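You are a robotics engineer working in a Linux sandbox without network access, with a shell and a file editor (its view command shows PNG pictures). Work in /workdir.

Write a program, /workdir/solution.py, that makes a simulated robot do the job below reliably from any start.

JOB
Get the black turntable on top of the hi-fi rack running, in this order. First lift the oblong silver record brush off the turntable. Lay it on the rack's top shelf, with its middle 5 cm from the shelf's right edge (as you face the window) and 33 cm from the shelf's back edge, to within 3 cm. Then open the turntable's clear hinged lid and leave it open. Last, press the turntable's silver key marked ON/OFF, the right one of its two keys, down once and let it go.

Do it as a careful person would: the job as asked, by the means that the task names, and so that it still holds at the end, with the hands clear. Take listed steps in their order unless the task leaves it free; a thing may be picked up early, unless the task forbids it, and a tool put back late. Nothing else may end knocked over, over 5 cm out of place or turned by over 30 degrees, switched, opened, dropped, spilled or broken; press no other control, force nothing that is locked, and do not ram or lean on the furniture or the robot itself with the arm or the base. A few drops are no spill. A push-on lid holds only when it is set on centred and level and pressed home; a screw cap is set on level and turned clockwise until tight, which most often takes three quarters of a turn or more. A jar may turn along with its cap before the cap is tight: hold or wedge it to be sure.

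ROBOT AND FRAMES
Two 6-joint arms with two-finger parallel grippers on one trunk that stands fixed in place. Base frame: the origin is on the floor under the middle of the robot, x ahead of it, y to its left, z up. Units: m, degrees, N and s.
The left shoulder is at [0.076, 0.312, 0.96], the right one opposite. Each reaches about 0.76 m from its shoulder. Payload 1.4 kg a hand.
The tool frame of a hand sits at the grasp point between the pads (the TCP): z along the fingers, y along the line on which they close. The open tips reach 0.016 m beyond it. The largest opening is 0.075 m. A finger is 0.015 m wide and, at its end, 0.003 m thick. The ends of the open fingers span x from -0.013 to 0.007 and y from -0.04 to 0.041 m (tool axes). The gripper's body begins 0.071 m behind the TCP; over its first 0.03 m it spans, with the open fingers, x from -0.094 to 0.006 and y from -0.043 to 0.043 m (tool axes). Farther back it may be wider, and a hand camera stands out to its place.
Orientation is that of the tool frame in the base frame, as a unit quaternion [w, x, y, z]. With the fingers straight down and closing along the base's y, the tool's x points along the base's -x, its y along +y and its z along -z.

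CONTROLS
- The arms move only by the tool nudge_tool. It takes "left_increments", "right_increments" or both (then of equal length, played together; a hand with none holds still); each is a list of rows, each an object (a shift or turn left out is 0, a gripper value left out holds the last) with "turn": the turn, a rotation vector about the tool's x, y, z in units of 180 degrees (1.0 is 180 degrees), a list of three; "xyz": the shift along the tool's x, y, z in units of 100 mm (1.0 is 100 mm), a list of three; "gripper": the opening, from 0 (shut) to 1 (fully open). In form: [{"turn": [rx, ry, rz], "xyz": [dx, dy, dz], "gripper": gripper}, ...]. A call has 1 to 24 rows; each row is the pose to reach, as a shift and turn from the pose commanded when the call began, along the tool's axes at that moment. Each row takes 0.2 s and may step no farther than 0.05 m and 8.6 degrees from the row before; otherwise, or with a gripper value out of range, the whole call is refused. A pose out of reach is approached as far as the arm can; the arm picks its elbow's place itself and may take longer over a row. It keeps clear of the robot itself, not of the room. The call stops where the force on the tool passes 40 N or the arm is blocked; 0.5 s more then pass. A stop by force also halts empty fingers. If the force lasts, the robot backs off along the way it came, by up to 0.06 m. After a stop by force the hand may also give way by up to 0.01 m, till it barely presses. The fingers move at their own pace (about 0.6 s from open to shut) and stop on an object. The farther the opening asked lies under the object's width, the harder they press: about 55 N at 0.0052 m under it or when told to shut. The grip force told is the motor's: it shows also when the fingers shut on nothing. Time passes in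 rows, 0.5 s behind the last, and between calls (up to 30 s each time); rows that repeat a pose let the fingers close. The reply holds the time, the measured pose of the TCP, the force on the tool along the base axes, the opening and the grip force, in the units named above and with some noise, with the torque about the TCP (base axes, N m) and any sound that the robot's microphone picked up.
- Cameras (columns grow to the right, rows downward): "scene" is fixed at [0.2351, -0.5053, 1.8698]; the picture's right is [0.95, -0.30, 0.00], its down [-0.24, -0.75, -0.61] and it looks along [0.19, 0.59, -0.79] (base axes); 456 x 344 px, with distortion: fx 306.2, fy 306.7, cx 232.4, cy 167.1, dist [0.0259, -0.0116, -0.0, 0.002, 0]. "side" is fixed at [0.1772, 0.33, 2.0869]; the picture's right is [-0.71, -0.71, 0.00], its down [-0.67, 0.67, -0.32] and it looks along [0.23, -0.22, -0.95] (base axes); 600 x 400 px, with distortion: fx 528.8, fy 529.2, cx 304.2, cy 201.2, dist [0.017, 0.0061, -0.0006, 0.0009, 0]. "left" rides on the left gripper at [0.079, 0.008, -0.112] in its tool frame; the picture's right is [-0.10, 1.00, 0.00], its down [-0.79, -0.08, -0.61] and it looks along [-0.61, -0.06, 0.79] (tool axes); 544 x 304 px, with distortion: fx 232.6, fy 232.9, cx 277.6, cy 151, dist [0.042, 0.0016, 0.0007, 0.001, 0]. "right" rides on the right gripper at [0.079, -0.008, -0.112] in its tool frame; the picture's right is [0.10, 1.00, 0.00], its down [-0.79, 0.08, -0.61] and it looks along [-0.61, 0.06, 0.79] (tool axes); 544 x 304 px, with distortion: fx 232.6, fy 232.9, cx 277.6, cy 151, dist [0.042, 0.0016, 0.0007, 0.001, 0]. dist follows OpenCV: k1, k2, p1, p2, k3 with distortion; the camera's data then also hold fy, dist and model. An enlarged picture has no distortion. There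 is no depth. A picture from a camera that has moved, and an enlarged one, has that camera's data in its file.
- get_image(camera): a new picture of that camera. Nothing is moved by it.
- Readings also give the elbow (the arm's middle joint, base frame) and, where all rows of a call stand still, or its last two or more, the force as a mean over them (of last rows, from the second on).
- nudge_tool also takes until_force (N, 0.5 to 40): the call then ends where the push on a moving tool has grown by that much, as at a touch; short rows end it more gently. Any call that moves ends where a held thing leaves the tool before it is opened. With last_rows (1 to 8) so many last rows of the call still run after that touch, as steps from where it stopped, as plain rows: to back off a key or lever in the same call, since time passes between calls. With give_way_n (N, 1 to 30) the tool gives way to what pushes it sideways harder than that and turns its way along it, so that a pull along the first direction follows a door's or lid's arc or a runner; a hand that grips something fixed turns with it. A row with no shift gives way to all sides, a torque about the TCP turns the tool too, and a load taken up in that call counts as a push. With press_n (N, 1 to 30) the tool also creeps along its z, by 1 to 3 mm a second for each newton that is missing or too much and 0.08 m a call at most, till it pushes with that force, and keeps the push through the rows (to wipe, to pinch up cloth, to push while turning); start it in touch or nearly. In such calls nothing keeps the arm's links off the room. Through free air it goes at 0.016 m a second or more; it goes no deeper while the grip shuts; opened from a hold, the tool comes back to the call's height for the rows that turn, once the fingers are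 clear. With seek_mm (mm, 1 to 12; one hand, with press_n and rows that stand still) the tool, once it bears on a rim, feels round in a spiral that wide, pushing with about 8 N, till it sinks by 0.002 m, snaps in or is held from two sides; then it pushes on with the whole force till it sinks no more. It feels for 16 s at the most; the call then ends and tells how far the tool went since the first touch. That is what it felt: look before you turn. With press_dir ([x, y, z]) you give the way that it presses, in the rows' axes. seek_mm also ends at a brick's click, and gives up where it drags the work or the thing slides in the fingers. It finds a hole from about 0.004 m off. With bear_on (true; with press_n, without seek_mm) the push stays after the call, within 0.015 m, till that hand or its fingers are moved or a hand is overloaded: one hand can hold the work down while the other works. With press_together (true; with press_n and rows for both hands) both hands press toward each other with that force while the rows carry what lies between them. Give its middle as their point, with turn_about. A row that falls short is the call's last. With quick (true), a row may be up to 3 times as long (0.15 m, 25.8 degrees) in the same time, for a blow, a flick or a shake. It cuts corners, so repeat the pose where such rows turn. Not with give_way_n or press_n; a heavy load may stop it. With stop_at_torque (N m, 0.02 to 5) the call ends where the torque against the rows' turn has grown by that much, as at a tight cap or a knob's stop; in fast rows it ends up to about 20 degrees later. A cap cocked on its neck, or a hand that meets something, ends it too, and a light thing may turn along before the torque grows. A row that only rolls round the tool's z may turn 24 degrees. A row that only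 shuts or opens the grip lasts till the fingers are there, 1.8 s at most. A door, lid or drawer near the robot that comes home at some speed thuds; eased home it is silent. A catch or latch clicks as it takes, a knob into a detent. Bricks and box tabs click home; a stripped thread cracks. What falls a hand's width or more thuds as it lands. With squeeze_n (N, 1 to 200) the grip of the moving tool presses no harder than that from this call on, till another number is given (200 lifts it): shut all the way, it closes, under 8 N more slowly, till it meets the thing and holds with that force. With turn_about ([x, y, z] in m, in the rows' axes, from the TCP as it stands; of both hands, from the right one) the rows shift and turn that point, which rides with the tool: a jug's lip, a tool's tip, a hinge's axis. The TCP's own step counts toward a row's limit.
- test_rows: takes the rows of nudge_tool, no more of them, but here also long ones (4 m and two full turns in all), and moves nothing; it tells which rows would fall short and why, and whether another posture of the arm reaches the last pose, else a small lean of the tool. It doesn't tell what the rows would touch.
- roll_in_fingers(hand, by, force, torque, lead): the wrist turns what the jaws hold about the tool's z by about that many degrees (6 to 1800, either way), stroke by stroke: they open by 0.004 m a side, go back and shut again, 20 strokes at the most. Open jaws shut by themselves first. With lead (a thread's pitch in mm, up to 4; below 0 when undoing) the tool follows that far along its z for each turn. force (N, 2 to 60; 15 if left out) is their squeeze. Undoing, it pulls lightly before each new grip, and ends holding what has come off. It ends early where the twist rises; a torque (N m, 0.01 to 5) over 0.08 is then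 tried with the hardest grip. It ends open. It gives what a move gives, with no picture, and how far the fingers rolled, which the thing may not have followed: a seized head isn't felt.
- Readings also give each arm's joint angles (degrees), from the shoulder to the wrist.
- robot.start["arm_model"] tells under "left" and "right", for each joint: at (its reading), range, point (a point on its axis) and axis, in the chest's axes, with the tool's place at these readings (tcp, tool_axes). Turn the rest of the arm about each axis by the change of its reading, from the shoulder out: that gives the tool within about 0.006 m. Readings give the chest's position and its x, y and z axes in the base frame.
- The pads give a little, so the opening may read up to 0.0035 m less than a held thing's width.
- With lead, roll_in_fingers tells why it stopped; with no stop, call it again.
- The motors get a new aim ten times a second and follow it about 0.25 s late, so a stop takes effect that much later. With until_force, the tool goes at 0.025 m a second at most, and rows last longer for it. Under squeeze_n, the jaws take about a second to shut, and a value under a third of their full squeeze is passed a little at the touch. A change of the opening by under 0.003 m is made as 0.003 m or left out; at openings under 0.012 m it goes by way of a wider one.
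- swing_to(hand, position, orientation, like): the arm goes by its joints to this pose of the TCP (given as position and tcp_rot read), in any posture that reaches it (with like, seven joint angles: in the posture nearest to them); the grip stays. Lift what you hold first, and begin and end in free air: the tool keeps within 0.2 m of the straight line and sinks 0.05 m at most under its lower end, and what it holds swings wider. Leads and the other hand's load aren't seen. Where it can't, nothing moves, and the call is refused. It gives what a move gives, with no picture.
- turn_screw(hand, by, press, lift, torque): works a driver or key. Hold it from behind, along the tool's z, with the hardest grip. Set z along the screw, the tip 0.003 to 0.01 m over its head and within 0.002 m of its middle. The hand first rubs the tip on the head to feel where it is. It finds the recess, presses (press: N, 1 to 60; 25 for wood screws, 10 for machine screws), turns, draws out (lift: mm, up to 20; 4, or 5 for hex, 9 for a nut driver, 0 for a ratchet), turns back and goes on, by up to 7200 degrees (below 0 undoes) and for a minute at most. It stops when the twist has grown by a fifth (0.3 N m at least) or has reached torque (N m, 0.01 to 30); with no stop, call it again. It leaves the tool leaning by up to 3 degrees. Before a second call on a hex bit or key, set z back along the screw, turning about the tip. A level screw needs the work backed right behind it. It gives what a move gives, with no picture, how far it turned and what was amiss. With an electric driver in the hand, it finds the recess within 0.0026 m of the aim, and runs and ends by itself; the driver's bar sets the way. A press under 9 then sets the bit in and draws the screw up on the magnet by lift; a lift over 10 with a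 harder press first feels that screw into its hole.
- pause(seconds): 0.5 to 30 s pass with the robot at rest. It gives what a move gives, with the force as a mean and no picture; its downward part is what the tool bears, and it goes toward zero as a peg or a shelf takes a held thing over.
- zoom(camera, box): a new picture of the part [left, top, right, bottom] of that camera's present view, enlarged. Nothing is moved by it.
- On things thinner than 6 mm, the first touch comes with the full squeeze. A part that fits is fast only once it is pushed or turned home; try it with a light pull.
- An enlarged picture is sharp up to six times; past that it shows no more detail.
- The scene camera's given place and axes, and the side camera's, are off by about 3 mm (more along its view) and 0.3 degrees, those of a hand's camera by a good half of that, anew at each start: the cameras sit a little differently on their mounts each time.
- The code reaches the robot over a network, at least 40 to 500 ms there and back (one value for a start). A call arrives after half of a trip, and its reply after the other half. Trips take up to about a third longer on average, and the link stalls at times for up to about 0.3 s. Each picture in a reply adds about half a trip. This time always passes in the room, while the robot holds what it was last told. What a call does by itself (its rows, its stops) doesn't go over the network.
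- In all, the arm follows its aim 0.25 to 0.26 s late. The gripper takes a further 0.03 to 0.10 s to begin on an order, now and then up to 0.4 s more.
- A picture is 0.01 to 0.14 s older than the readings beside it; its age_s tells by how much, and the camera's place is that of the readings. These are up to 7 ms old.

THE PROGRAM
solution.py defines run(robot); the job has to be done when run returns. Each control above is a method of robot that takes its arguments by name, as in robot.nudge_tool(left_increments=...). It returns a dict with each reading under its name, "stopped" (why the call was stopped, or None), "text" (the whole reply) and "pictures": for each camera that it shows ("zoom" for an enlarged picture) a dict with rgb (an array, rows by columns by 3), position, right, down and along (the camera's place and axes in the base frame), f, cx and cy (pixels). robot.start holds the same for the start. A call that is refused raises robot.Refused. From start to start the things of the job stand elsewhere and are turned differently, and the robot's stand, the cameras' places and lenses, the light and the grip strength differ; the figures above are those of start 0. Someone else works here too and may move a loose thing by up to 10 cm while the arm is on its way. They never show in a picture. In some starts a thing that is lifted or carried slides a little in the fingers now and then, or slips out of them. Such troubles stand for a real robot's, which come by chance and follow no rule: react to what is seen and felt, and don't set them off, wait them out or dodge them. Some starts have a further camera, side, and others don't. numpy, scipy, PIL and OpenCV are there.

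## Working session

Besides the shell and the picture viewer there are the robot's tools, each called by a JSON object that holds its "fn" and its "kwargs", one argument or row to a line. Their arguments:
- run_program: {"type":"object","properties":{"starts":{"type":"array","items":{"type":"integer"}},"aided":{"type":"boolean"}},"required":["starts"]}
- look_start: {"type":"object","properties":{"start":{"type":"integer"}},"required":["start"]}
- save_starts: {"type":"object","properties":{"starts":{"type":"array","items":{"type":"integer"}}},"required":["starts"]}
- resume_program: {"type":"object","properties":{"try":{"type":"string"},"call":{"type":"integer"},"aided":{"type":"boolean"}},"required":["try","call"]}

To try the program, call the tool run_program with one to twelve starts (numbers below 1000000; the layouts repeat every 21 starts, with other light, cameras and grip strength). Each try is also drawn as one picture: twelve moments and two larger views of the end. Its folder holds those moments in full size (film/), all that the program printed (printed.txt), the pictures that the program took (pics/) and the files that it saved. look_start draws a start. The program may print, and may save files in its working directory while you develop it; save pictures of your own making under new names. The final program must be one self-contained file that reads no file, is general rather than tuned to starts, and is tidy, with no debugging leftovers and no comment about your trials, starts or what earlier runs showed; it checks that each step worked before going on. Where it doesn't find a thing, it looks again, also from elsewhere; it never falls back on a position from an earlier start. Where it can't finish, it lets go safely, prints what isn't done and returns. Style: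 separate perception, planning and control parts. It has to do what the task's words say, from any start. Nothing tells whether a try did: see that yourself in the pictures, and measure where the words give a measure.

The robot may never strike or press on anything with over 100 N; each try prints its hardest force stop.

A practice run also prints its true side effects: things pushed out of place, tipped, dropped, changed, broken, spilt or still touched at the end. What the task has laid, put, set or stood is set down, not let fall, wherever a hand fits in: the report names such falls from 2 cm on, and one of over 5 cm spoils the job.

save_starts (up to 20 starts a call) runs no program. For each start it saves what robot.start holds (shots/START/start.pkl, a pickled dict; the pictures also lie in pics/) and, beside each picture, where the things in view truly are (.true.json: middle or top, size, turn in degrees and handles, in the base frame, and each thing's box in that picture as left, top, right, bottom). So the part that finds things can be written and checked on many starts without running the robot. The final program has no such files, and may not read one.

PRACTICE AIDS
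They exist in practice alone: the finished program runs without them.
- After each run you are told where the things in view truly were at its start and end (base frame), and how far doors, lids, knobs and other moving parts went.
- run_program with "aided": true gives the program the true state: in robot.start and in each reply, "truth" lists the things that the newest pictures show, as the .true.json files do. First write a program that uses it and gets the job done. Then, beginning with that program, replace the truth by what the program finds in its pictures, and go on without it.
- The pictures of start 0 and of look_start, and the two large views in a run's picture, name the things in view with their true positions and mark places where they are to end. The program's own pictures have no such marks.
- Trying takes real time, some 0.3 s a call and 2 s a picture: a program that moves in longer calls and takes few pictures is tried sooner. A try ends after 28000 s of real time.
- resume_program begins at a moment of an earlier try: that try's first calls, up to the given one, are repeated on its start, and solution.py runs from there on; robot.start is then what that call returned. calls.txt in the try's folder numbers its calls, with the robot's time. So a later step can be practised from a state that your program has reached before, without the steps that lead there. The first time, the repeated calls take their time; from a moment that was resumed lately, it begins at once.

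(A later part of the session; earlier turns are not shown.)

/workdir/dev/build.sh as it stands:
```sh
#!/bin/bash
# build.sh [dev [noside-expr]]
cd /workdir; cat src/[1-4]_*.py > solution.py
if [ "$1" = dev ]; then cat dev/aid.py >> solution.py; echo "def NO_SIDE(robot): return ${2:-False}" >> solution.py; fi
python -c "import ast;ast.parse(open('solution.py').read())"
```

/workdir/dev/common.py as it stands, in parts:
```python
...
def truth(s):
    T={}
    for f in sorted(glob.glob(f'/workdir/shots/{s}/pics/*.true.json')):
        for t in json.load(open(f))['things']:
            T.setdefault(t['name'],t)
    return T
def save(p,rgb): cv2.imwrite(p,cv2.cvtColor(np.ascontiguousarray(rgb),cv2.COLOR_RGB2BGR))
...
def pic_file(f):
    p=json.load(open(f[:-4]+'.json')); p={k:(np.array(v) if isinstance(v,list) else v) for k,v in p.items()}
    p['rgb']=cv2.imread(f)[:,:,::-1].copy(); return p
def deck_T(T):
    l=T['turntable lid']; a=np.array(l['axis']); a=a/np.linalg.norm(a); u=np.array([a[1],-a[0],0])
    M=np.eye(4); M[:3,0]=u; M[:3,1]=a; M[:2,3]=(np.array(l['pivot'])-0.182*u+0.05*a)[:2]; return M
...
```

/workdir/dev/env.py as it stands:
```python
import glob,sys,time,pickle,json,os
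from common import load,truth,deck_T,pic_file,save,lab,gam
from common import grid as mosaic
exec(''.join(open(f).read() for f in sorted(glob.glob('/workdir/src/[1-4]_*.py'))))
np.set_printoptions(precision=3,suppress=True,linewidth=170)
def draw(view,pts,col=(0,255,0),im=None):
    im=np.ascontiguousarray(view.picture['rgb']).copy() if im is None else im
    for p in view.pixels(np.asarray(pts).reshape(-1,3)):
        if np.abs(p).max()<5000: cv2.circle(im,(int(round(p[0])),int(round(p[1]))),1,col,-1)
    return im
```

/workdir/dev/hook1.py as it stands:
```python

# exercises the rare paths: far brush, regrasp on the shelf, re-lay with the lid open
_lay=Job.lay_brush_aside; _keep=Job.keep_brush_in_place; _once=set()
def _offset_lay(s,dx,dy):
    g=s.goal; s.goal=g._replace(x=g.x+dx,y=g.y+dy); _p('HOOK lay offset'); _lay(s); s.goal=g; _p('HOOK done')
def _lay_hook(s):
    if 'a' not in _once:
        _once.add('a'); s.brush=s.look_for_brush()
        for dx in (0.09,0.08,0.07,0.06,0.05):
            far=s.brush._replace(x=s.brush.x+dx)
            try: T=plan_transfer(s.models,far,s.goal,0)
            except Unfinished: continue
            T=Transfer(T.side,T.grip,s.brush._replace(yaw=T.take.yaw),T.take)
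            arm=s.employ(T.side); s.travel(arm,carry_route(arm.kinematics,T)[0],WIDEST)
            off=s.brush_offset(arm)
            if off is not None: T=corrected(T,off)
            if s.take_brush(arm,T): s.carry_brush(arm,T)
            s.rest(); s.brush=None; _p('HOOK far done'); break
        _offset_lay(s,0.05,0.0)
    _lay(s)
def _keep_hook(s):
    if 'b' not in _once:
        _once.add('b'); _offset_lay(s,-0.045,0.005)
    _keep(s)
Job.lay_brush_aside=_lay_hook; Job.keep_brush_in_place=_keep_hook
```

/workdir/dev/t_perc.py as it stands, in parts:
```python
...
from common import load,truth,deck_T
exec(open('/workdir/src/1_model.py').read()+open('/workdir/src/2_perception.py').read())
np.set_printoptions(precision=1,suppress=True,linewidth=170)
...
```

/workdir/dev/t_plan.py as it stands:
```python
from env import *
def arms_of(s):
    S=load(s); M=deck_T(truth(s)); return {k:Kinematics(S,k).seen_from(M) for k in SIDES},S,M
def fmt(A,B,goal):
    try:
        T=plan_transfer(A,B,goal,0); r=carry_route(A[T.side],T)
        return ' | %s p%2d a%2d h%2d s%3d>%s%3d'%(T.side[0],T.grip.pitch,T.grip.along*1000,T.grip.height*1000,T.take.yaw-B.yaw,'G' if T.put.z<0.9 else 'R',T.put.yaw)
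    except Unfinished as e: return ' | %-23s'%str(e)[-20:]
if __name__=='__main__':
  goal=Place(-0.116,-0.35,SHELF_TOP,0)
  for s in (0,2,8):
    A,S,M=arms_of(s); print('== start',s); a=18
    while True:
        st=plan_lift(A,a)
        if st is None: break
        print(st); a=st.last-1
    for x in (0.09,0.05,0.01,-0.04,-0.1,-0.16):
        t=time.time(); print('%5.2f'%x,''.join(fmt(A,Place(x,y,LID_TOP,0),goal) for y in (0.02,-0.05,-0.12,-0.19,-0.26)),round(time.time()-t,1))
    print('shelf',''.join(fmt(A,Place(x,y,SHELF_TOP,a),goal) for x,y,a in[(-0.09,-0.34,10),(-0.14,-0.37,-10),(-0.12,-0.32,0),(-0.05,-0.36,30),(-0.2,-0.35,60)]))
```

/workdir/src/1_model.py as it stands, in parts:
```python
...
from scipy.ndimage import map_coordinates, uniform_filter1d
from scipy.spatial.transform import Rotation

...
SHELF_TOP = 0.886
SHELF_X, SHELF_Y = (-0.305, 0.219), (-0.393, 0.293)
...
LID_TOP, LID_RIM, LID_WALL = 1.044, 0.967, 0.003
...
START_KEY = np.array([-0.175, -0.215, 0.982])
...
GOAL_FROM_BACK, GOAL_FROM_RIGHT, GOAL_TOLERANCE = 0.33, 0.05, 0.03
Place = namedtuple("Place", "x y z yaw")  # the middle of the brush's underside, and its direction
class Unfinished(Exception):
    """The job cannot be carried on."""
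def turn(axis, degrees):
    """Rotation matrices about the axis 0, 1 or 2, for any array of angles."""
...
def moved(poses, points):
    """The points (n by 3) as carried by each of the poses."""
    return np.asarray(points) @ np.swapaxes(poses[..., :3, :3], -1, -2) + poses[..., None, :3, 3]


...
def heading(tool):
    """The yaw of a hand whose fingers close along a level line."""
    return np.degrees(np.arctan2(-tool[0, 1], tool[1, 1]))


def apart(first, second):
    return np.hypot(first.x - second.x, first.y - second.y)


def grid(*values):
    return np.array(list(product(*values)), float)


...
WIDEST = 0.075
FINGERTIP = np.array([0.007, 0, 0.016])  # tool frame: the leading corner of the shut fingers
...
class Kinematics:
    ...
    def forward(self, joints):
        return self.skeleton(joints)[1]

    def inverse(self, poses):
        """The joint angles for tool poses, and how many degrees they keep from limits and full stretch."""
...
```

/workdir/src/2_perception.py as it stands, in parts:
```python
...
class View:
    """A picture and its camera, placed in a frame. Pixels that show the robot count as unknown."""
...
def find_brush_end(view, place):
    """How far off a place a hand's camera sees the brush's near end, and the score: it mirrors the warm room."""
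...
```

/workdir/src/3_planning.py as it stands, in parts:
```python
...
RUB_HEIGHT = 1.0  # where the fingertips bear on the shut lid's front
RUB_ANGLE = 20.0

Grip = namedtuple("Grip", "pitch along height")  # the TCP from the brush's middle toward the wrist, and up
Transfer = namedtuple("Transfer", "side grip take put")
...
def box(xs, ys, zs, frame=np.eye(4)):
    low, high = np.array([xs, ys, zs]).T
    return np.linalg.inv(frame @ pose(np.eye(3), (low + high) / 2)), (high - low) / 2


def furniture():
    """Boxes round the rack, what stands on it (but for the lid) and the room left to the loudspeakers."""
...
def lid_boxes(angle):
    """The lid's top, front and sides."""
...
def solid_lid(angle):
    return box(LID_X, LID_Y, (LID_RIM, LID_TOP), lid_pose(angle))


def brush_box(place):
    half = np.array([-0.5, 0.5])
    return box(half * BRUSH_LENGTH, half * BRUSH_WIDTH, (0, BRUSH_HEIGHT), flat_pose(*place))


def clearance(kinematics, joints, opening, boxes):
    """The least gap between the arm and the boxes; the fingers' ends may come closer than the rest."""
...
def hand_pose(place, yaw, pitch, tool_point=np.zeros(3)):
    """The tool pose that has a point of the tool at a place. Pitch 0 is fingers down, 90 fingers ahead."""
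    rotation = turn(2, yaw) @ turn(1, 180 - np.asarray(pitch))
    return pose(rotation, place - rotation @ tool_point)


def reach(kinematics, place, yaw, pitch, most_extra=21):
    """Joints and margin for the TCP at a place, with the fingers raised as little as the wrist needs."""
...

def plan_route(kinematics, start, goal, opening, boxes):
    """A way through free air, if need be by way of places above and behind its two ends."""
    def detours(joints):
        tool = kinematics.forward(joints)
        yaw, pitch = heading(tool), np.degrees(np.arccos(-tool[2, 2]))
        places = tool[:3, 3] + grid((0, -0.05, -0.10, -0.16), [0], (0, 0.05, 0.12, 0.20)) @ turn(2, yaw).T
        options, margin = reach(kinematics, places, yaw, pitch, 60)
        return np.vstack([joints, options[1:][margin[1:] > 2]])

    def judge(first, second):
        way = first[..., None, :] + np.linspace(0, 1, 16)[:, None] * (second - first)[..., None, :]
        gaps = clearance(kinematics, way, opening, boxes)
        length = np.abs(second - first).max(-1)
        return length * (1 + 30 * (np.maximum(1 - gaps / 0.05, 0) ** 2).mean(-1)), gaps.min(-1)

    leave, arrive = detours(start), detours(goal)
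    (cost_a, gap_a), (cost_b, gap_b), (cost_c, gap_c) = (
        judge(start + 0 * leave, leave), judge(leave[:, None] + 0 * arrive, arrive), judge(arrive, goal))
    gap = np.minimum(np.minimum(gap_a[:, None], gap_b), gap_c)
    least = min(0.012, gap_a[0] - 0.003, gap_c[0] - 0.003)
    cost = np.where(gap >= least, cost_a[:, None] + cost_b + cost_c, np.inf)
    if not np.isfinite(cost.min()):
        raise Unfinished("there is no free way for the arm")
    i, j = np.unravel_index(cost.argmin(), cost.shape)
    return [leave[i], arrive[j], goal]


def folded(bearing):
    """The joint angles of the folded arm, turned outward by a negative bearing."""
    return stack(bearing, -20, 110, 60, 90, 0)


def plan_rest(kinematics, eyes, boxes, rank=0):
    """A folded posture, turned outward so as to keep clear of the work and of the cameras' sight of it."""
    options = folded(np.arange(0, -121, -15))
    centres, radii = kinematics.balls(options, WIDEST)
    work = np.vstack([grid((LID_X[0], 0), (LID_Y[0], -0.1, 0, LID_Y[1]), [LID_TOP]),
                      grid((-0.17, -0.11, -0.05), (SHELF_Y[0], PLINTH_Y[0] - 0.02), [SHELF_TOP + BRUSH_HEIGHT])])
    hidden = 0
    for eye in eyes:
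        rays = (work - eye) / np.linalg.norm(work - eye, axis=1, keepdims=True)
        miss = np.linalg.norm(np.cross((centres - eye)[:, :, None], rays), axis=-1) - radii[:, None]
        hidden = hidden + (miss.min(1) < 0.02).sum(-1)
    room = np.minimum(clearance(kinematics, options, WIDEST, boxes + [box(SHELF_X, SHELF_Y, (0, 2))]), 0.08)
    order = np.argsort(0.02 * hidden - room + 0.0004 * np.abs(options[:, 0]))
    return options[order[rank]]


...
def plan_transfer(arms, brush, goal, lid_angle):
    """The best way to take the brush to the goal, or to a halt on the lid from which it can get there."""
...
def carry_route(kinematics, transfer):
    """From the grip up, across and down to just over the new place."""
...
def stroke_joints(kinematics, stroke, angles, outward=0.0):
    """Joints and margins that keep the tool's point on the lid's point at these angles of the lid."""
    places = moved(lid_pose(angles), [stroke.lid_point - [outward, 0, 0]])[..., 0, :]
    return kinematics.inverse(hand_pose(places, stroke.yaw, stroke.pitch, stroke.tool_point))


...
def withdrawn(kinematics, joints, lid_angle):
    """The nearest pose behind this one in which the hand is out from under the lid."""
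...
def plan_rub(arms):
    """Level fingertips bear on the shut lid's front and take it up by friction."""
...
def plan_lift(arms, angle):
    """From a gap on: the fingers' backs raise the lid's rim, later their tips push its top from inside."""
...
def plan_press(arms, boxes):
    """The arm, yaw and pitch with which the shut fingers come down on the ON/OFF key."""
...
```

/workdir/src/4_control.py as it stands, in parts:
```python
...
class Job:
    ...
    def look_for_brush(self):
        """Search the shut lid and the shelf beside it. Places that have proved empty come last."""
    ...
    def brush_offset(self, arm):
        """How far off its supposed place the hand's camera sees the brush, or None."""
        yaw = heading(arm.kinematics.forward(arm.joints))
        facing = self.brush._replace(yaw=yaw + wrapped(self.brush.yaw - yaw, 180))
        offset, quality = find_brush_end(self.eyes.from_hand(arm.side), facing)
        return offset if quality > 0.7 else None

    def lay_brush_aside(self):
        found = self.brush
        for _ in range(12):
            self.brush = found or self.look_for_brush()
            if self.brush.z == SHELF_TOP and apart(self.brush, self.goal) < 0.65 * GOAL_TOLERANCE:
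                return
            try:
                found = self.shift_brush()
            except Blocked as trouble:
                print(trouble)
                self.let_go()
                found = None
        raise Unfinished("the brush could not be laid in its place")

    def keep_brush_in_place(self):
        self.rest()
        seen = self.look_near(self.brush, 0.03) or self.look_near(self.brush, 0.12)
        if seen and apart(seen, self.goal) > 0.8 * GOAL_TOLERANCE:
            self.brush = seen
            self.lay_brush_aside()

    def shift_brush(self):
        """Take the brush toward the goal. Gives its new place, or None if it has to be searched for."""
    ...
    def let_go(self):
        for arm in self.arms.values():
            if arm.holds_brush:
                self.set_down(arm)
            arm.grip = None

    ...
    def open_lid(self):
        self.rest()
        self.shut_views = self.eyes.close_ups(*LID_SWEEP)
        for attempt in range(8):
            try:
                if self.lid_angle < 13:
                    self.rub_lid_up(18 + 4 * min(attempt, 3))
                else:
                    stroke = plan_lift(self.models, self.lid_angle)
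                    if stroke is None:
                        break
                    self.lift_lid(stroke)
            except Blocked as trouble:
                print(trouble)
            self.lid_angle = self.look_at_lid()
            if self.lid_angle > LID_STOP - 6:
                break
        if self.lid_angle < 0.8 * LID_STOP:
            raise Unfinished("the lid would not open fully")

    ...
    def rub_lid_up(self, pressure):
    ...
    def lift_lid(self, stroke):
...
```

View /workdir/v/a.png

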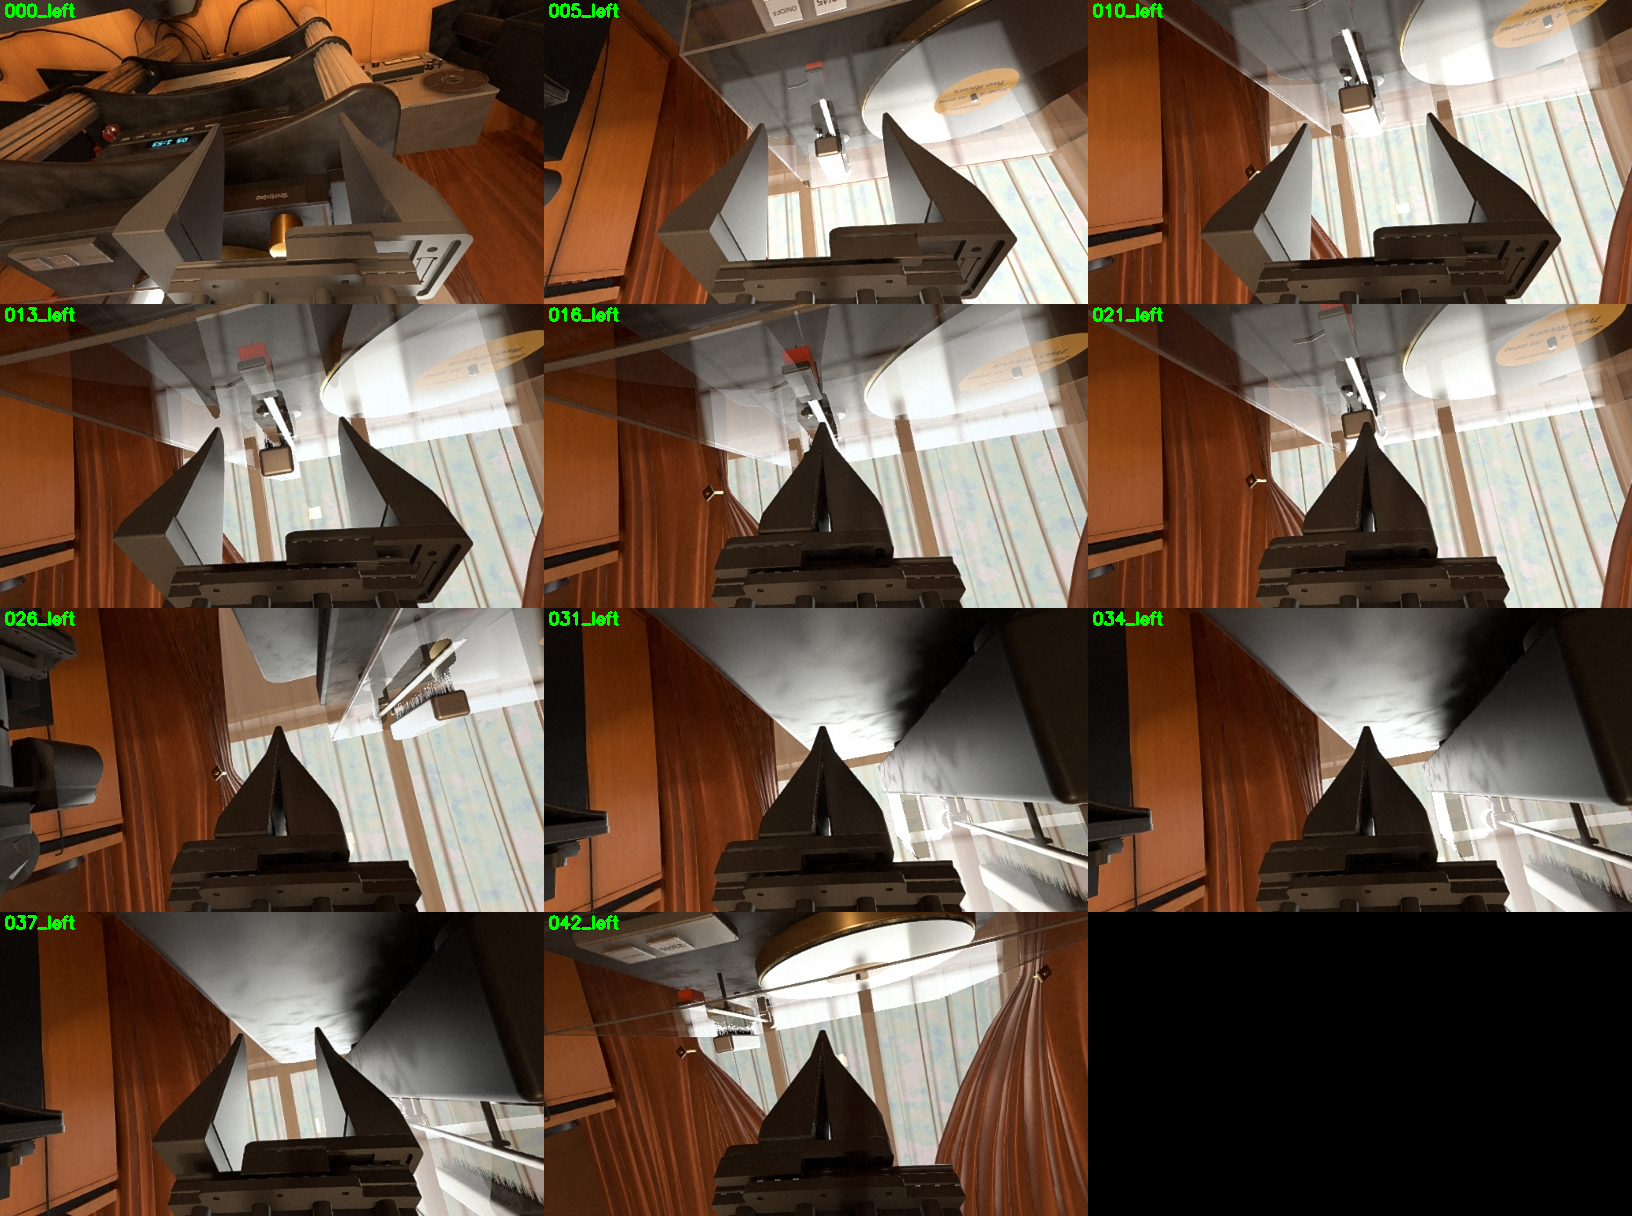

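```bash
cd /workdir && ls runs/006_start0/pics | grep png | tr '\n' ' '; head -c 1500 runs/006_start0/printed.txt
```

```text
000_left.png 000_right.png 000_scene.png 000_side.png 004_scene.png 007_scene.png 009_scene.png 010_left.png 012_scene.png 014_scene.png 016_scene.png 017_left.png 027_scene.png 029_scene.png 033_scene.png up t 2.3 pos [0.2991, 0.4023, 1.1293] cmd-pos [ 0.9 -2.3  0.7] [-0.3 -0.5  0.1] F [0.6, 3.2, 3.5] op 0.075 stop None [-0.0] {}
look t 5.4 pos [0.4041, 0.1067, 1.1213] cmd-pos [ 0.9  1.3 -1.3] [0.2 0.2 0.6] F [-3.9, 3.4, -5.5] op 0.075 stop None [-0.0] {}
    look brush-tcp [ 70.  55. -59.] 5.0 0
hover t 7.4 pos [0.4479, 0.1614, 1.1145] cmd-pos [ 1.1  0.6 -4.5] [0.1 0.4 0. ] F [-2.0, 0.4, 1.0] op 0.075 stop None [-0.0] {}
down t 8.7 pos [0.4494, 0.1603, 1.07] cmd-pos [-0.4  1.7  0. ] [-0.1  0.  -0. ] F [5.3, -3.1, 4.6] op 0.075 stop None [-0.0] {}
    down brush-tcp [25.  2. -8.] 5.0 0
grip t 13.0 pos [0.4491, 0.1603, 1.0689] cmd-pos [-0.1  1.7  1.1] [-0.2 -0.2  0.1] F [0.7, -1.0, 1.0] op 0.0276 stop None [-0.0] {}
    grip brush-tcp [27. -0. -6.] -5.0 5
lift t 15.4 pos [0.442, 0.1628, 1.0973] cmd-pos [ 2.  -0.8  2.7] [-0.2 -0.4  0.2] F [-4.2, 1.9, -4.0] op 0.027 stop None [-0.0] {}
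    lift brush-tcp [ 25.   3. -34.] -4.0 3
over t 18.4 pos [0.4193, -0.0505, 1.1008] cmd-pos [ 5.7 -0.5 -0.8] [ 0.  -0.5  0.8] F [-4.0, 8.6, -6.8] op 0.027 stop None [-0.0] {}
    over brush-tcp [ 30.   5. -35.] -4.0 5
low t 21.1 pos [0.4418, -0.0513, 0.9422] cmd-pos [ 3.2  0.3 -7.2] [0.5 0.5 0.2] F [-0.1, -1.2, 3.3] op 0.027 stop None [-0.0] {}
    low brush-tcp [ 26.   4. -36.] -4.0 4
touch t 23.7 pos [0.4437, -0.0531, 0.9396] cmd-pos [  1.3   2.1 -10.6] [0.9 0.9 0.3] F [-2.6, 1.4, 1.5] op 0.027 stop None [-0.0] {}
touch t 25.2 pos [0.4458, -0.0543, 0.9395] cmd-pos [ -0.8   3.3 -16.5] [1.3 1.4 0.
```

```bash
cd /workdir/dev && cat > t_slid2.py <<'EOF'
from env import *
M=deck_T(truth(0))
p=pic_file('/workdir/runs/006_start0/pics/017_left.png'); v=View(p,M)
# where the brush would be had it not slid: centre = tcp + (27,0,-6) mm, yaw -4
c=moved(np.linalg.inv(M),[np.array([0.442,0.1628,1.0973])+[0.027,0,-0.006]])[0]
place=Place(c[0],c[1],c[2]-0.018,-4); print(find_brush_end(v,place))
print(find_brush_end(v,place._replace(z=place.z-0.028)))
save('/workdir/v/show.png',p['rgb'])
EOF
python t_slid2.py
```

```text
(array([0., 0., 0.]), np.float64(0.0))
(array([0., 0., 0.]), np.float64(0.0))
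```

View /workdir/v/show.png

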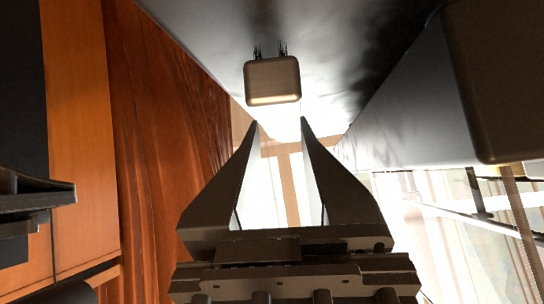

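```bash
cd /workdir/dev && sed -i 's/\[0.442,0.1628,1.0973\]/[0.4418,-0.0513,0.9422]/' t_slid2.py && python t_slid2.py
```

```text
(array([-0.004, -0.003, -0.024]), np.float64(1.5295753382232453))
(array([-0.004, -0.003,  0.005]), np.float64(1.5827753382232455))
```

```bash
cd /workdir && python - <<'EOF'
p='src/3_planning.py'; s=open(p).read()
a=s.index("def folded(bearing)"); b=s.index("def plan_rest(")
fold=s[a:b]; s=s[:a]+s[b:]
s=s.replace("def plan_route(",fold+"def plan_route(")
s=s.replace('''    """A way through free air, if need be by way of places above and behind its two ends."""''','''    """A way through free air, if need be by way of folded postures or places above and behind its two ends."""''')
s=s.replace("return np.vstack([joints, options[1:][margin[1:] > 2]])","return np.vstack([joints, options[1:][margin[1:] > 2], folded(REST_BEARINGS)])")
s=s.replace("options = folded(np.arange(0, -121, -15))","options = folded(REST_BEARINGS)")
s=s.replace("RUB_ANGLE = 20.0\n","RUB_ANGLE = 20.0\nREST_BEARINGS = np.arange(0, -121, -15)\n")
open(p,'w').write(s)
p='src/4_control.py'; s=open(p).read()
s=s.replace("return offset if quality > 0.7 else None","return offset if quality > 1.15 else None")
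a=s.index("    def lay_brush_aside"); b=s.index("    def keep_brush_in_place")
s=s[:a]+'''    def lay_brush_aside(self):
        found = self.brush
        for _ in range(12):
            self.brush = found or self.look_for_brush()
            try:
                found = self.shift_brush()
            except Blocked as trouble:
                print(trouble)
                self.let_go()
                found = None
            if found and found.z == SHELF_TOP and apart(found, self.goal) < 0.65 * GOAL_TOLERANCE:
                self.brush = found
                return
        raise Unfinished("the brush could not be laid in its place")

'''+s[b:]
open(p,'w').write(s)
EOF
cd dev; cat > t_routes.py <<'EOF'
from t_plan import *
goal=Place(-0.118,-0.35,SHELF_TOP,0); G=goal._replace(yaw=25)
for s in (0,2,8):
    A,S,M=arms_of(s); work=[]
    for x,y in[(-0.13,-0.26),(-0.11,-0.05),(-0.02,-0.12),(-0.03,-0.25),(0.05,-0.2)]:
        B=Place(x,y,LID_TOP,0); T=plan_transfer(A,B,goal,0); r=carry_route(A[T.side],T)
        work+=[('take',T.side,r[0],WIDEST,0,B),('put',T.side,r[-1],0.052,0,T.put)]
    for la in(0,73):
        T=plan_transfer(A,G._replace(x=-0.08),goal,la); work.append(('shelf',T.side,carry_route(A[T.side],T)[0],0.052,la,G))
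    st=plan_rub(A)
    for la in(0,8,20): work.append(('rub',st.side,stroke_joints(A[st.side],st,la,0.025)[0],0.075,la,G))
    for la in(13,17,24,40,55,61,66):
        st=plan_lift(A,la)
        if st is None: print('no lift',s,la); continue
        for a0,ang in((st.first,la),(st.last,st.last)):
            u=stroke_joints(A[st.side],st,a0-5)[0]; work.append(('lift',st.side,withdrawn(A[st.side],u,ang),0.052,ang,G))
    for la in(60,73):
        side,yaw,pitch=plan_press(A,furniture()+lid_boxes(la)+[brush_box(G)]); work.append(('key',side,A[side].inverse(hand_pose(START_KEY+[0,0,0.06],yaw,pitch,FINGERTIP))[0],0.052,la,G))
    t=time.time(); n=0
    for name,side,q,op,la,B in work:
        boxes=furniture()+[solid_lid(la),brush_box(B)]; bad=[]; worst=1
        for b in REST_BEARINGS:
            if clearance(A[side],folded(b),WIDEST,boxes+[box(SHELF_X,SHELF_Y,(0,2))])<0.02: continue
            n+=1
            try:
                r=plan_route(A[side],folded(b),q,op,boxes); way=np.vstack([np.linspace(a,c,60) for a,c in zip([folded(b)]+r,r)])
                worst=min(worst,clearance(A[side],way,op,boxes).min())
            except Unfinished: bad.append(int(b))
        if bad or worst<0.012: print(s,name,side,la,bad,'gap %.0f end %.0f'%(worst*1000,1000*clearance(A[side],q,op,boxes)))
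    print('stand',s,n,'routes %.2f s each'%((time.time()-t)/n),flush=True)
EOF
python t_routes.py
```

```text
no lift 0 13
stand 0 161 routes 0.39 s each
no lift 2 13
stand 2 192 routes 0.41 s each
no lift 8 13
8 lift right 17 [-60, -75, -105, -120] gap -1 end 17
8 lift right 24 [-60, -75, -90, -105, -120] gap 14 end 46
8 lift right 55 [-120] gap 14 end 34
8 lift right 61 [] gap -9 end 28
stand 8 209 routes 0.35 s each
```

```bash
cd /workdir && python - <<'EOF'
p='src/3_planning.py'; s=open(p).read()
a=s.index("def plan_route("); b=s.index("def plan_rest(")
s=s[:a]+'''def detours(kinematics, joints):
    """Postures with the hand above and behind its place."""
    tool = kinematics.forward(joints)
    yaw, pitch = heading(tool), np.degrees(np.arccos(-tool[2, 2]))
    shifts = grid((0, -0.05, -0.10, -0.16), [0], (0, 0.05, 0.12, 0.20))[1:]
    options, margin = reach(kinematics, tool[:3, 3] + shifts @ turn(2, yaw).T, yaw, pitch, 60)
    return options[margin > 2]


def plan_route(kinematics, start, goal, opening, boxes):
    """A short and roomy way through free air. A leg is checked only once it lies on the best way so far."""
    stops = np.vstack([start, goal, detours(kinematics, start), detours(kinematics, goal), folded(REST_BEARINGS)])
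    length = np.abs(stops[:, None] - stops).max(-1) + 3
    least = min(0.012, clearance(kinematics, stops[:2], opening, boxes).min() - 0.003)
    cost, checked = length.copy(), np.zeros(length.shape, bool)
    while True:
        to_goal, onward = dijkstra(cost, indices=1, return_predecessors=True)
        if np.isinf(to_goal[0]):
            raise Unfinished("there is no free way for the arm")
        way = [0]
        while way[-1] != 1:
            way.append(onward[way[-1]])
        legs = [(i, j) for i, j in zip(way, way[1:]) if not checked[i, j]]
        if not legs:
            return stops[way[1:]]
        for i, j in legs:
            gaps = clearance(kinematics, np.linspace(stops[i], stops[j], 4 + int(length[i, j] / 2)), opening, boxes)
            tightness = (np.maximum(1 - gaps / 0.05, 0) ** 2).mean() if gaps.min() >= least else np.inf
            cost[[i, j], [j, i]], checked[[i, j], [j, i]] = length[i, j] * (1 + 30 * tightness), True


'''+s[b:]
s=s.replace("RUB_ANGLE = 20.0","RUB_ANGLE = 21.0")
open(p,'w').write(s)
p='src/1_model.py'; s=open(p).read()
s=s.replace("from scipy.spatial.transform","from scipy.sparse.csgraph import dijkstra\nfrom scipy.spatial.transform")
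open(p,'w').write(s)
p='src/4_control.py'; s=open(p).read()
s=s.replace('''            try:
                if self.lid_angle < 13:
                    self.rub_lid_up(18 + 4 * min(attempt, 3))
                else:
                    stroke = plan_lift(self.models, self.lid_angle)
                    if stroke is None:
                        break
                    self.lift_lid(stroke)
''','''            stroke = plan_lift(self.models, self.lid_angle) if self.lid_angle > 0.7 * RUB_ANGLE else None
            try:
                if stroke:
                    self.lift_lid(stroke)
                elif self.lid_angle < RUB_ANGLE:
                    self.rub_lid_up(18 + 4 * min(attempt, 3))
                else:
                    break
''')
open(p,'w').write(s)
EOF
cd dev; sed -i 's/zip(\[folded(b)\]+r,r)/zip([folded(b)]+list(r),r)/; s/for la in(13,17/for la in(15,16,17/' t_routes.py; python t_routes.py
```

```text
no lift 0 15
stand 0 171 routes 0.10 s each
no lift 2 15
stand 2 204 routes 0.05 s each
no lift 8 15
8 lift right 16 [-75, -90, -105, -120] gap 12 end 12
8 lift right 17 [-60, -75, -90, -105, -120] gap 17 end 17
8 lift right 24 [-75, -90, -105, -120] gap 14 end 46
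8 lift right 55 [-120] gap 14 end 34
8 lift right 61 [-90, -105, -120] gap 14 end 28
stand 8 223 routes 0.25 s each
```

```bash
cd /workdir/dev && cat > t_r3.py <<'EOF'
from t_plan import *
A,S,M=arms_of(8); G=Place(-0.118,-0.35,SHELF_TOP,25); k=A['right']
for la in(17,24,55,61):
    st=plan_lift(A,la); u=stroke_joints(k,st,st.first-5)[0]; q=withdrawn(k,u,la); boxes=furniture()+[solid_lid(la),brush_box(G)]
    r=plan_route(k,folded(-45),q,0.052,boxes); print(la,st.yaw,st.lid_point); print(np.c_[r.round(),k.forward(r)[:,:3,3]])
    print([ (b,int(1000*clearance(k,folded(b)+d,0.052,boxes))) for d in([0]*6,[0,-25,10,0,0,0]) for b in (30,15,0,-15,-30,-45)])
EOF
python t_r3.py
```

```text
17 15 [-0.205 -0.13   0.967]
[[-45.    -37.     77.     80.     90.     -0.     -0.179  -0.573   1.238]
 [ 56.     19.     94.    -82.    173.    -59.     -0.249  -0.143   1.206]
 [ 56.     16.    114.    -41.    176.     -0.     -0.249  -0.143   1.056]
 [ 49.     24.    117.    -51.    169.     -0.     -0.201  -0.13    1.006]]
[(30, 39), (15, 33), (0, 49), (-15, 91), (-30, 89), (-45, 87), (30, 52), (15, 65), (0, 77), (-15, 86), (-30, 89), (-45, 91)]
24 15 [-0.205 -0.13   0.967]
[[-45.    -56.    111.     83.     90.      0.     -0.239  -0.573   1.088]
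 [ 47.     15.     70.      5.    167.     -0.     -0.19   -0.13    1.252]
 [ 55.     18.    112.    -69.    174.    -29.     -0.238  -0.143   1.102]
 [ 47.     18.    113.    -41.    167.     -0.     -0.19   -0.13    1.052]]
[(30, 44), (15, 34), (0, 49), (-15, 91), (-30, 89), (-45, 87), (30, 52), (15, 65), (0, 77), (-15, 86), (-30, 89), (-45, 91)]
55 0 [-0.058 -0.14   1.041]
[[-45.    -37.     77.     80.     90.     -0.     -0.179  -0.573   1.238]
 [ 47.     47.     30.    -79.    140.    -93.     -0.195  -0.14    1.403]
 [ 41.     36.     57.    -84.    155.    -80.     -0.135  -0.14    1.323]
 [ 28.     35.     84.    -87.    150.    -54.     -0.035  -0.14    1.203]]
[(30, 88), (15, 87), (0, 90), (-15, 91), (-30, 89), (-45, 87), (30, 52), (15, 65), (0, 77), (-15, 86), (-30, 89), (-45, 91)]
61 0 [-0.028 -0.14   1.041]
[[-45.    -37.     77.     80.     90.     -0.     -0.179  -0.573   1.238]
 [ 44.     44.     34.    -77.    146.    -88.     -0.164  -0.14    1.389]
 [ 24.     36.     84.    -84.    148.    -48.     -0.004  -0.14    1.189]]
[(30, 88), (15, 87), (0, 90), (-15, 91), (-30, 89), (-45, 87), (30, 52), (15, 65), (0, 77), (-15, 86), (-30, 89), (-45, 91)]
```

```bash
cd /workdir && python - <<'EOF'
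p='src/3_planning.py'; s=open(p).read()
s=s.replace('''    stops = np.vstack([start, goal, detours(kinematics, start), detours(kinematics, goal), folded(REST_BEARINGS)])
''','''    rests = folded(REST_BEARINGS)
    raised = rests + [0, -15, -35, 20, 0, 0]
    stops = np.vstack([start, goal, detours(kinematics, start), detours(kinematics, goal), rests, raised])
''')
open(p,'w').write(s)
EOF
cd dev; python t_routes.py; cd ..; dev/build.sh dev True; cat dev/hook1.py >> solution.py
```

```text
no lift 0 15
stand 0 171 routes 0.06 s each
no lift 2 15
stand 2 204 routes 0.04 s each
no lift 8 15
8 lift right 16 [] gap 12 end 12
stand 8 223 routes 0.24 s each
```

{"fn": "run_program", "kwargs": {
  "starts": [100,23,33],
  "aided": true
}}

```text
start 100: the program ran to its end; ended at 334 s after 223 calls; force stops 0; side effects: none; picture: runs/019_start100/film.png
truly, at the start (base frame, m): carbon record brush middle [0.541, -0.115, 1.062], turned -45.0 degrees; turntable lid middle [0.654, -0.154, 1.028], turned to -0.0 degrees (shut 0.0, open 75.0); black turntable start key middle [0.427, -0.16, 0.98], slid to -0.0 (shut 0.0, open 0.002); red ornament middle [0.354, -0.211, 0.649], turned -135.0 degrees; black turntable cue lever middle [0.57, -0.324, 0.985], turned to -0.0 degrees (shut 0.0, open 50.0); black turntable speed key middle [0.455, -0.132, 0.98], slid to -0.0 (shut 0.0, open 0.002); fir cone middle [0.051, -0.587, 0.967], turned -141.0 degrees; disc player stop key middle [0.453, -0.11, 0.701], slid to -0.0 (shut 0.0, open 0.002); black turntable arm tube middle [0.629, -0.341, 1.022], turned to -0.1 degrees (shut 0.0, open 14.0); brass weight middle [0.672, 0.086, 0.986], turned -135.0 degrees; black turntable tonearm middle [0.634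, -0.346, 1.016], turned to -0.0 degrees (shut 0.0, open 51.0); fir cone middle [0.619, -0.004, 0.791], turned -131.0 degrees; disc player pause key middle [0.479, -0.083, 0.701], slid to -0.0 (shut 0.0, open 0.002); disc player open key middle [0.543, -0.02, 0.701], slid to -0.0 (shut 0.0, open 0.002); disc player play key middle [0.508, -0.055, 0.701], slid to -0.0 (shut 0.0, open 0.002); stylus box lid middle [0.775, 0.126, 0.916], turned to -0.0 degrees (shut 0.0, open 105.0)
truly, at the end (base frame, m): carbon record brush middle [0.375, -0.292, 0.904], turned -20.0 degrees; turntable lid middle [0.791, -0.29, 1.188], turned to 75.0 degrees (shut 0.0, open 75.0); black turntable start key middle [0.427, -0.16, 0.98], slid to -0.0 (shut 0.0, open 0.002); fir cone middle [-0.075, -0.639, 0.965], turned 31.0 degrees; fir cone middle [0.051, -0.587, 0.967], turned -141.0 degrees; right speaker grille middle [-0.053, -0.581, 0.639], turned -147.0 degrees; brass weight middle [0.672, 0.086, 0.986], turned -135.0 degrees; right loudspeaker middle [0.012, -0.682, 0.638], turned -147.0 degrees
truly, parts that move: turntable lid turns from 0 (shut) to 75 (open) degrees: -0 at the start, -0 to 75 on the way, 75 at the end; black turntable start key slides from 0 (shut) to 2 (open) mm: -0 at the start, -0 to 2 on the way, -0 at the end; black turntable cue lever turns from 0 (shut) to 50 (open) degrees: -0 at the start, -0 to -0 on the way, -0 at the end; black turntable speed key slides from 0 (shut) to 2 (open) mm: -0 at the start, -0 to -0 on the way, -0 at the end; disc player stop key slides from 0 (shut) to 2 (open) mm: -0 at the start, -0 to -0 on the way, -0 at the end; black turntable arm tube turns from 0 (shut) to 14 (open) degrees: -0.1 at the start, -0.1 to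 -0.1 on the way, -0.1 at the end; black turntable tonearm turns from 0 (shut) to 51 (open) degrees: -0 at the start, -0 to -0 on the way, 0 at the end; disc player pause key slides from 0 (shut) to 2 (open) mm: -0 at the start, -0 to -0 on the way, -0 at the end
Done: the brush lies on the shelf, the lid is open and the turntable runs.

start 23: the program ran to its end; ended at 423 s after 243 calls; force stops 0; side effects: none; picture: runs/019_start23/film.png
truly, at the start (base frame, m): carbon record brush middle [0.628, 0.131, 1.062], turned 0.0 degrees; turntable lid middle [0.621, 0.204, 1.028], turned to -0.0 degrees (shut 0.0, open 75.0); black turntable start key middle [0.465, 0.039, 0.98], slid to -0.0 (shut 0.0, open 0.002); brass weight middle [0.465, 0.386, 0.986], turned -90.0 degrees; fir cone middle [0.501, -0.528, 0.967], turned -96.0 degrees; stylus box lid middle [0.509, 0.487, 0.916], turned to -0.0 degrees (shut 0.0, open 105.0); stylus box middle [0.51, 0.487, 0.899], turned -90.0 degrees; red ornament middle [0.45, -0.049, 0.649], turned -90.0 degrees; disc player next key middle [0.448, 0.016, 0.701], slid to -0.0 (shut 0.0, open 0.002); fir cone middle [0.449, -0.655, 0.965], turned 76.0 degrees; right speaker grille middle [0.423, -0.599, 0.639], turned -102.0 degrees; black turntable speed key middle [0.465, 0.079, 0.98], slid to -0.0 (shut 0.0, open 0.002); disc player back key middle [0.448, 0.052, 0.701], slid to -0.0 (shut 0.0, open 0.002); disc player power key middle [0.448, 0.385, 0.675], slid to -0.0 (shut 0.0, open 0.002); disc player stop key middle [0.448, 0.092, 0.701], slid to -0.0 (shut 0.0, open 0.002); right loudspeaker middle [0.541, -0.624, 0.638], turned -102.0 degrees
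truly, at the end (base frame, m): carbon record brush middle [0.51, -0.089, 0.904], turned 14.0 degrees; turntable lid middle [0.807, 0.204, 1.188], turned to 72.9 degrees (shut 0.0, open 75.0); black turntable start key middle [0.465, 0.039, 0.98], slid to -0.0 (shut 0.0, open 0.002); fir cone middle [0.501, -0.528, 0.967], turned -96.0 degrees; brass weight middle [0.465, 0.386, 0.986], turned -90.0 degrees; stylus box lid middle [0.509, 0.487, 0.916], turned to -0.0 degrees (shut 0.0, open 105.0); stylus box middle [0.51, 0.487, 0.899], turned -90.0 degrees; fir cone middle [0.449, -0.655, 0.965], turned 76.0 degrees; black turntable speed key middle [0.465, 0.079, 0.98], slid to -0.0 (shut 0.0, open 0.002)
truly, parts that move: turntable lid turns from 0 (shut) to 75 (open) degrees: -0 at the start, -0 to 72.9 on the way, 72.9 at the end; black turntable start key slides from 0 (shut) to 2 (open) mm: -0 at the start, -0 to 2 on the way, -0 at the end; stylus box lid turns from 0 (shut) to 105 (open) degrees: -0 at the start, -0 to -0 on the way, -0 at the end; disc player next key slides from 0 (shut) to 2 (open) mm: -0 at the start, -0 to -0 on the way, -0 at the end; black turntable speed key slides from 0 (shut) to 2 (open) mm: -0 at the start, -0 to -0 on the way, -0 at the end; disc player back key slides from 0 (shut) to 2 (open) mm: -0 at the start, -0 to -0 on the way, -0 at the end; disc player power key slides from 0 (shut) to 2 (open) mm: -0 at the start, -0 to -0 on the way, -0 at the end; disc player stop key slides from 0 (shut) to 2 (open) mm: -0 at the start, -0 to -0 on the way, -0 at the end
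Done: the brush lies on the shelf, the lid is open and the turntable runs.

start 33: the program ran to its end; ended at 320 s after 213 calls; force stops 0; side effects: none; picture: runs/019_start33/film.png
truly, at the start (base frame, m): carbon record brush middle [0.533, 0.176, 1.062], turned 0.0 degrees; turntable lid middle [0.571, 0.254, 1.028], turned to -0.0 degrees (shut 0.0, open 75.0); black turntable start key middle [0.415, 0.089, 0.98], slid to -0.0 (shut 0.0, open 0.002); brass weight middle [0.415, 0.436, 0.986], turned -90.0 degrees; fir cone middle [0.451, -0.478, 0.967], turned -96.0 degrees; stylus box lid middle [0.459, 0.537, 0.916], turned to -0.0 degrees (shut 0.0, open 105.0); stylus box middle [0.46, 0.537, 0.899], turned -90.0 degrees; fir cone middle [0.399, -0.605, 0.965], turned 76.0 degrees; right speaker grille middle [0.373, -0.549, 0.639], turned -102.0 degrees; right loudspeaker middle [0.491, -0.574, 0.638], turned -102.0 degrees; red ornament middle [0.4, 0.001, 0.649], turned -90.0 degrees; black turntable speed key middle [0.415, 0.129, 0.98], slid to -0.0 (shut 0.0, open 0.002); record middle [0.59, 0.304, 0.995], turned -90.0 degrees; black turntable platter middle [0.59, 0.304, 0.981], turned to -0.0 degrees (shut 0.0, open 360.0); disc player power key middle [0.398, 0.435, 0.675], slid to -0.0 (shut 0.0, open 0.002); disc player next key middle [0.398, 0.066, 0.701], slid to -0.0 (shut 0.0, open 0.002)
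truly, at the end (base frame, m): carbon record brush middle [0.466, -0.039, 0.904], turned 22.0 degrees; turntable lid middle [0.752, 0.254, 1.187], turned to 71.6 degrees (shut 0.0, open 75.0); black turntable start key middle [0.415, 0.089, 0.98], slid to -0.0 (shut 0.0, open 0.002); fir cone middle [0.399, -0.605, 0.965], turned 76.0 degrees; brass weight middle [0.415, 0.436, 0.986], turned -90.0 degrees; fir cone middle [0.451, -0.478, 0.967], turned -96.0 degrees; stylus box lid middle [0.459, 0.537, 0.916], turned to -0.0 degrees (shut 0.0, open 105.0)
truly, parts that move: turntable lid turns from 0 (shut) to 75 (open) degrees: -0 at the start, -0 to 71.6 on the way, 71.6 at the end; black turntable start key slides from 0 (shut) to 2 (open) mm: -0 at the start, -0 to 2 on the way, -0 at the end; stylus box lid turns from 0 (shut) to 105 (open) degrees: -0 at the start, -0 to -0 on the way, -0 at the end; black turntable speed key slides from 0 (shut) to 2 (open) mm: -0 at the start, -0 to -0 on the way, -0 at the end; black turntable platter turns from 0 (shut) to 360 (open) degrees: -0 at the start, -0 to 813.8 on the way, 813.8 at the end; disc player power key slides from 0 (shut) to 2 (open) mm: -0 at the start, -0 to -0 on the way, -0 at the end; disc player next key slides from 0 (shut) to 2 (open) mm: -0 at the start, -0 to -0 on the way, -0 at the end; disc player back key slides from 0 (shut) to 2 (open) mm: -0 at the start, -0 to -0 on the way, -0 at the end
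Done: the brush lies on the shelf, the lid is open and the turntable runs.
```

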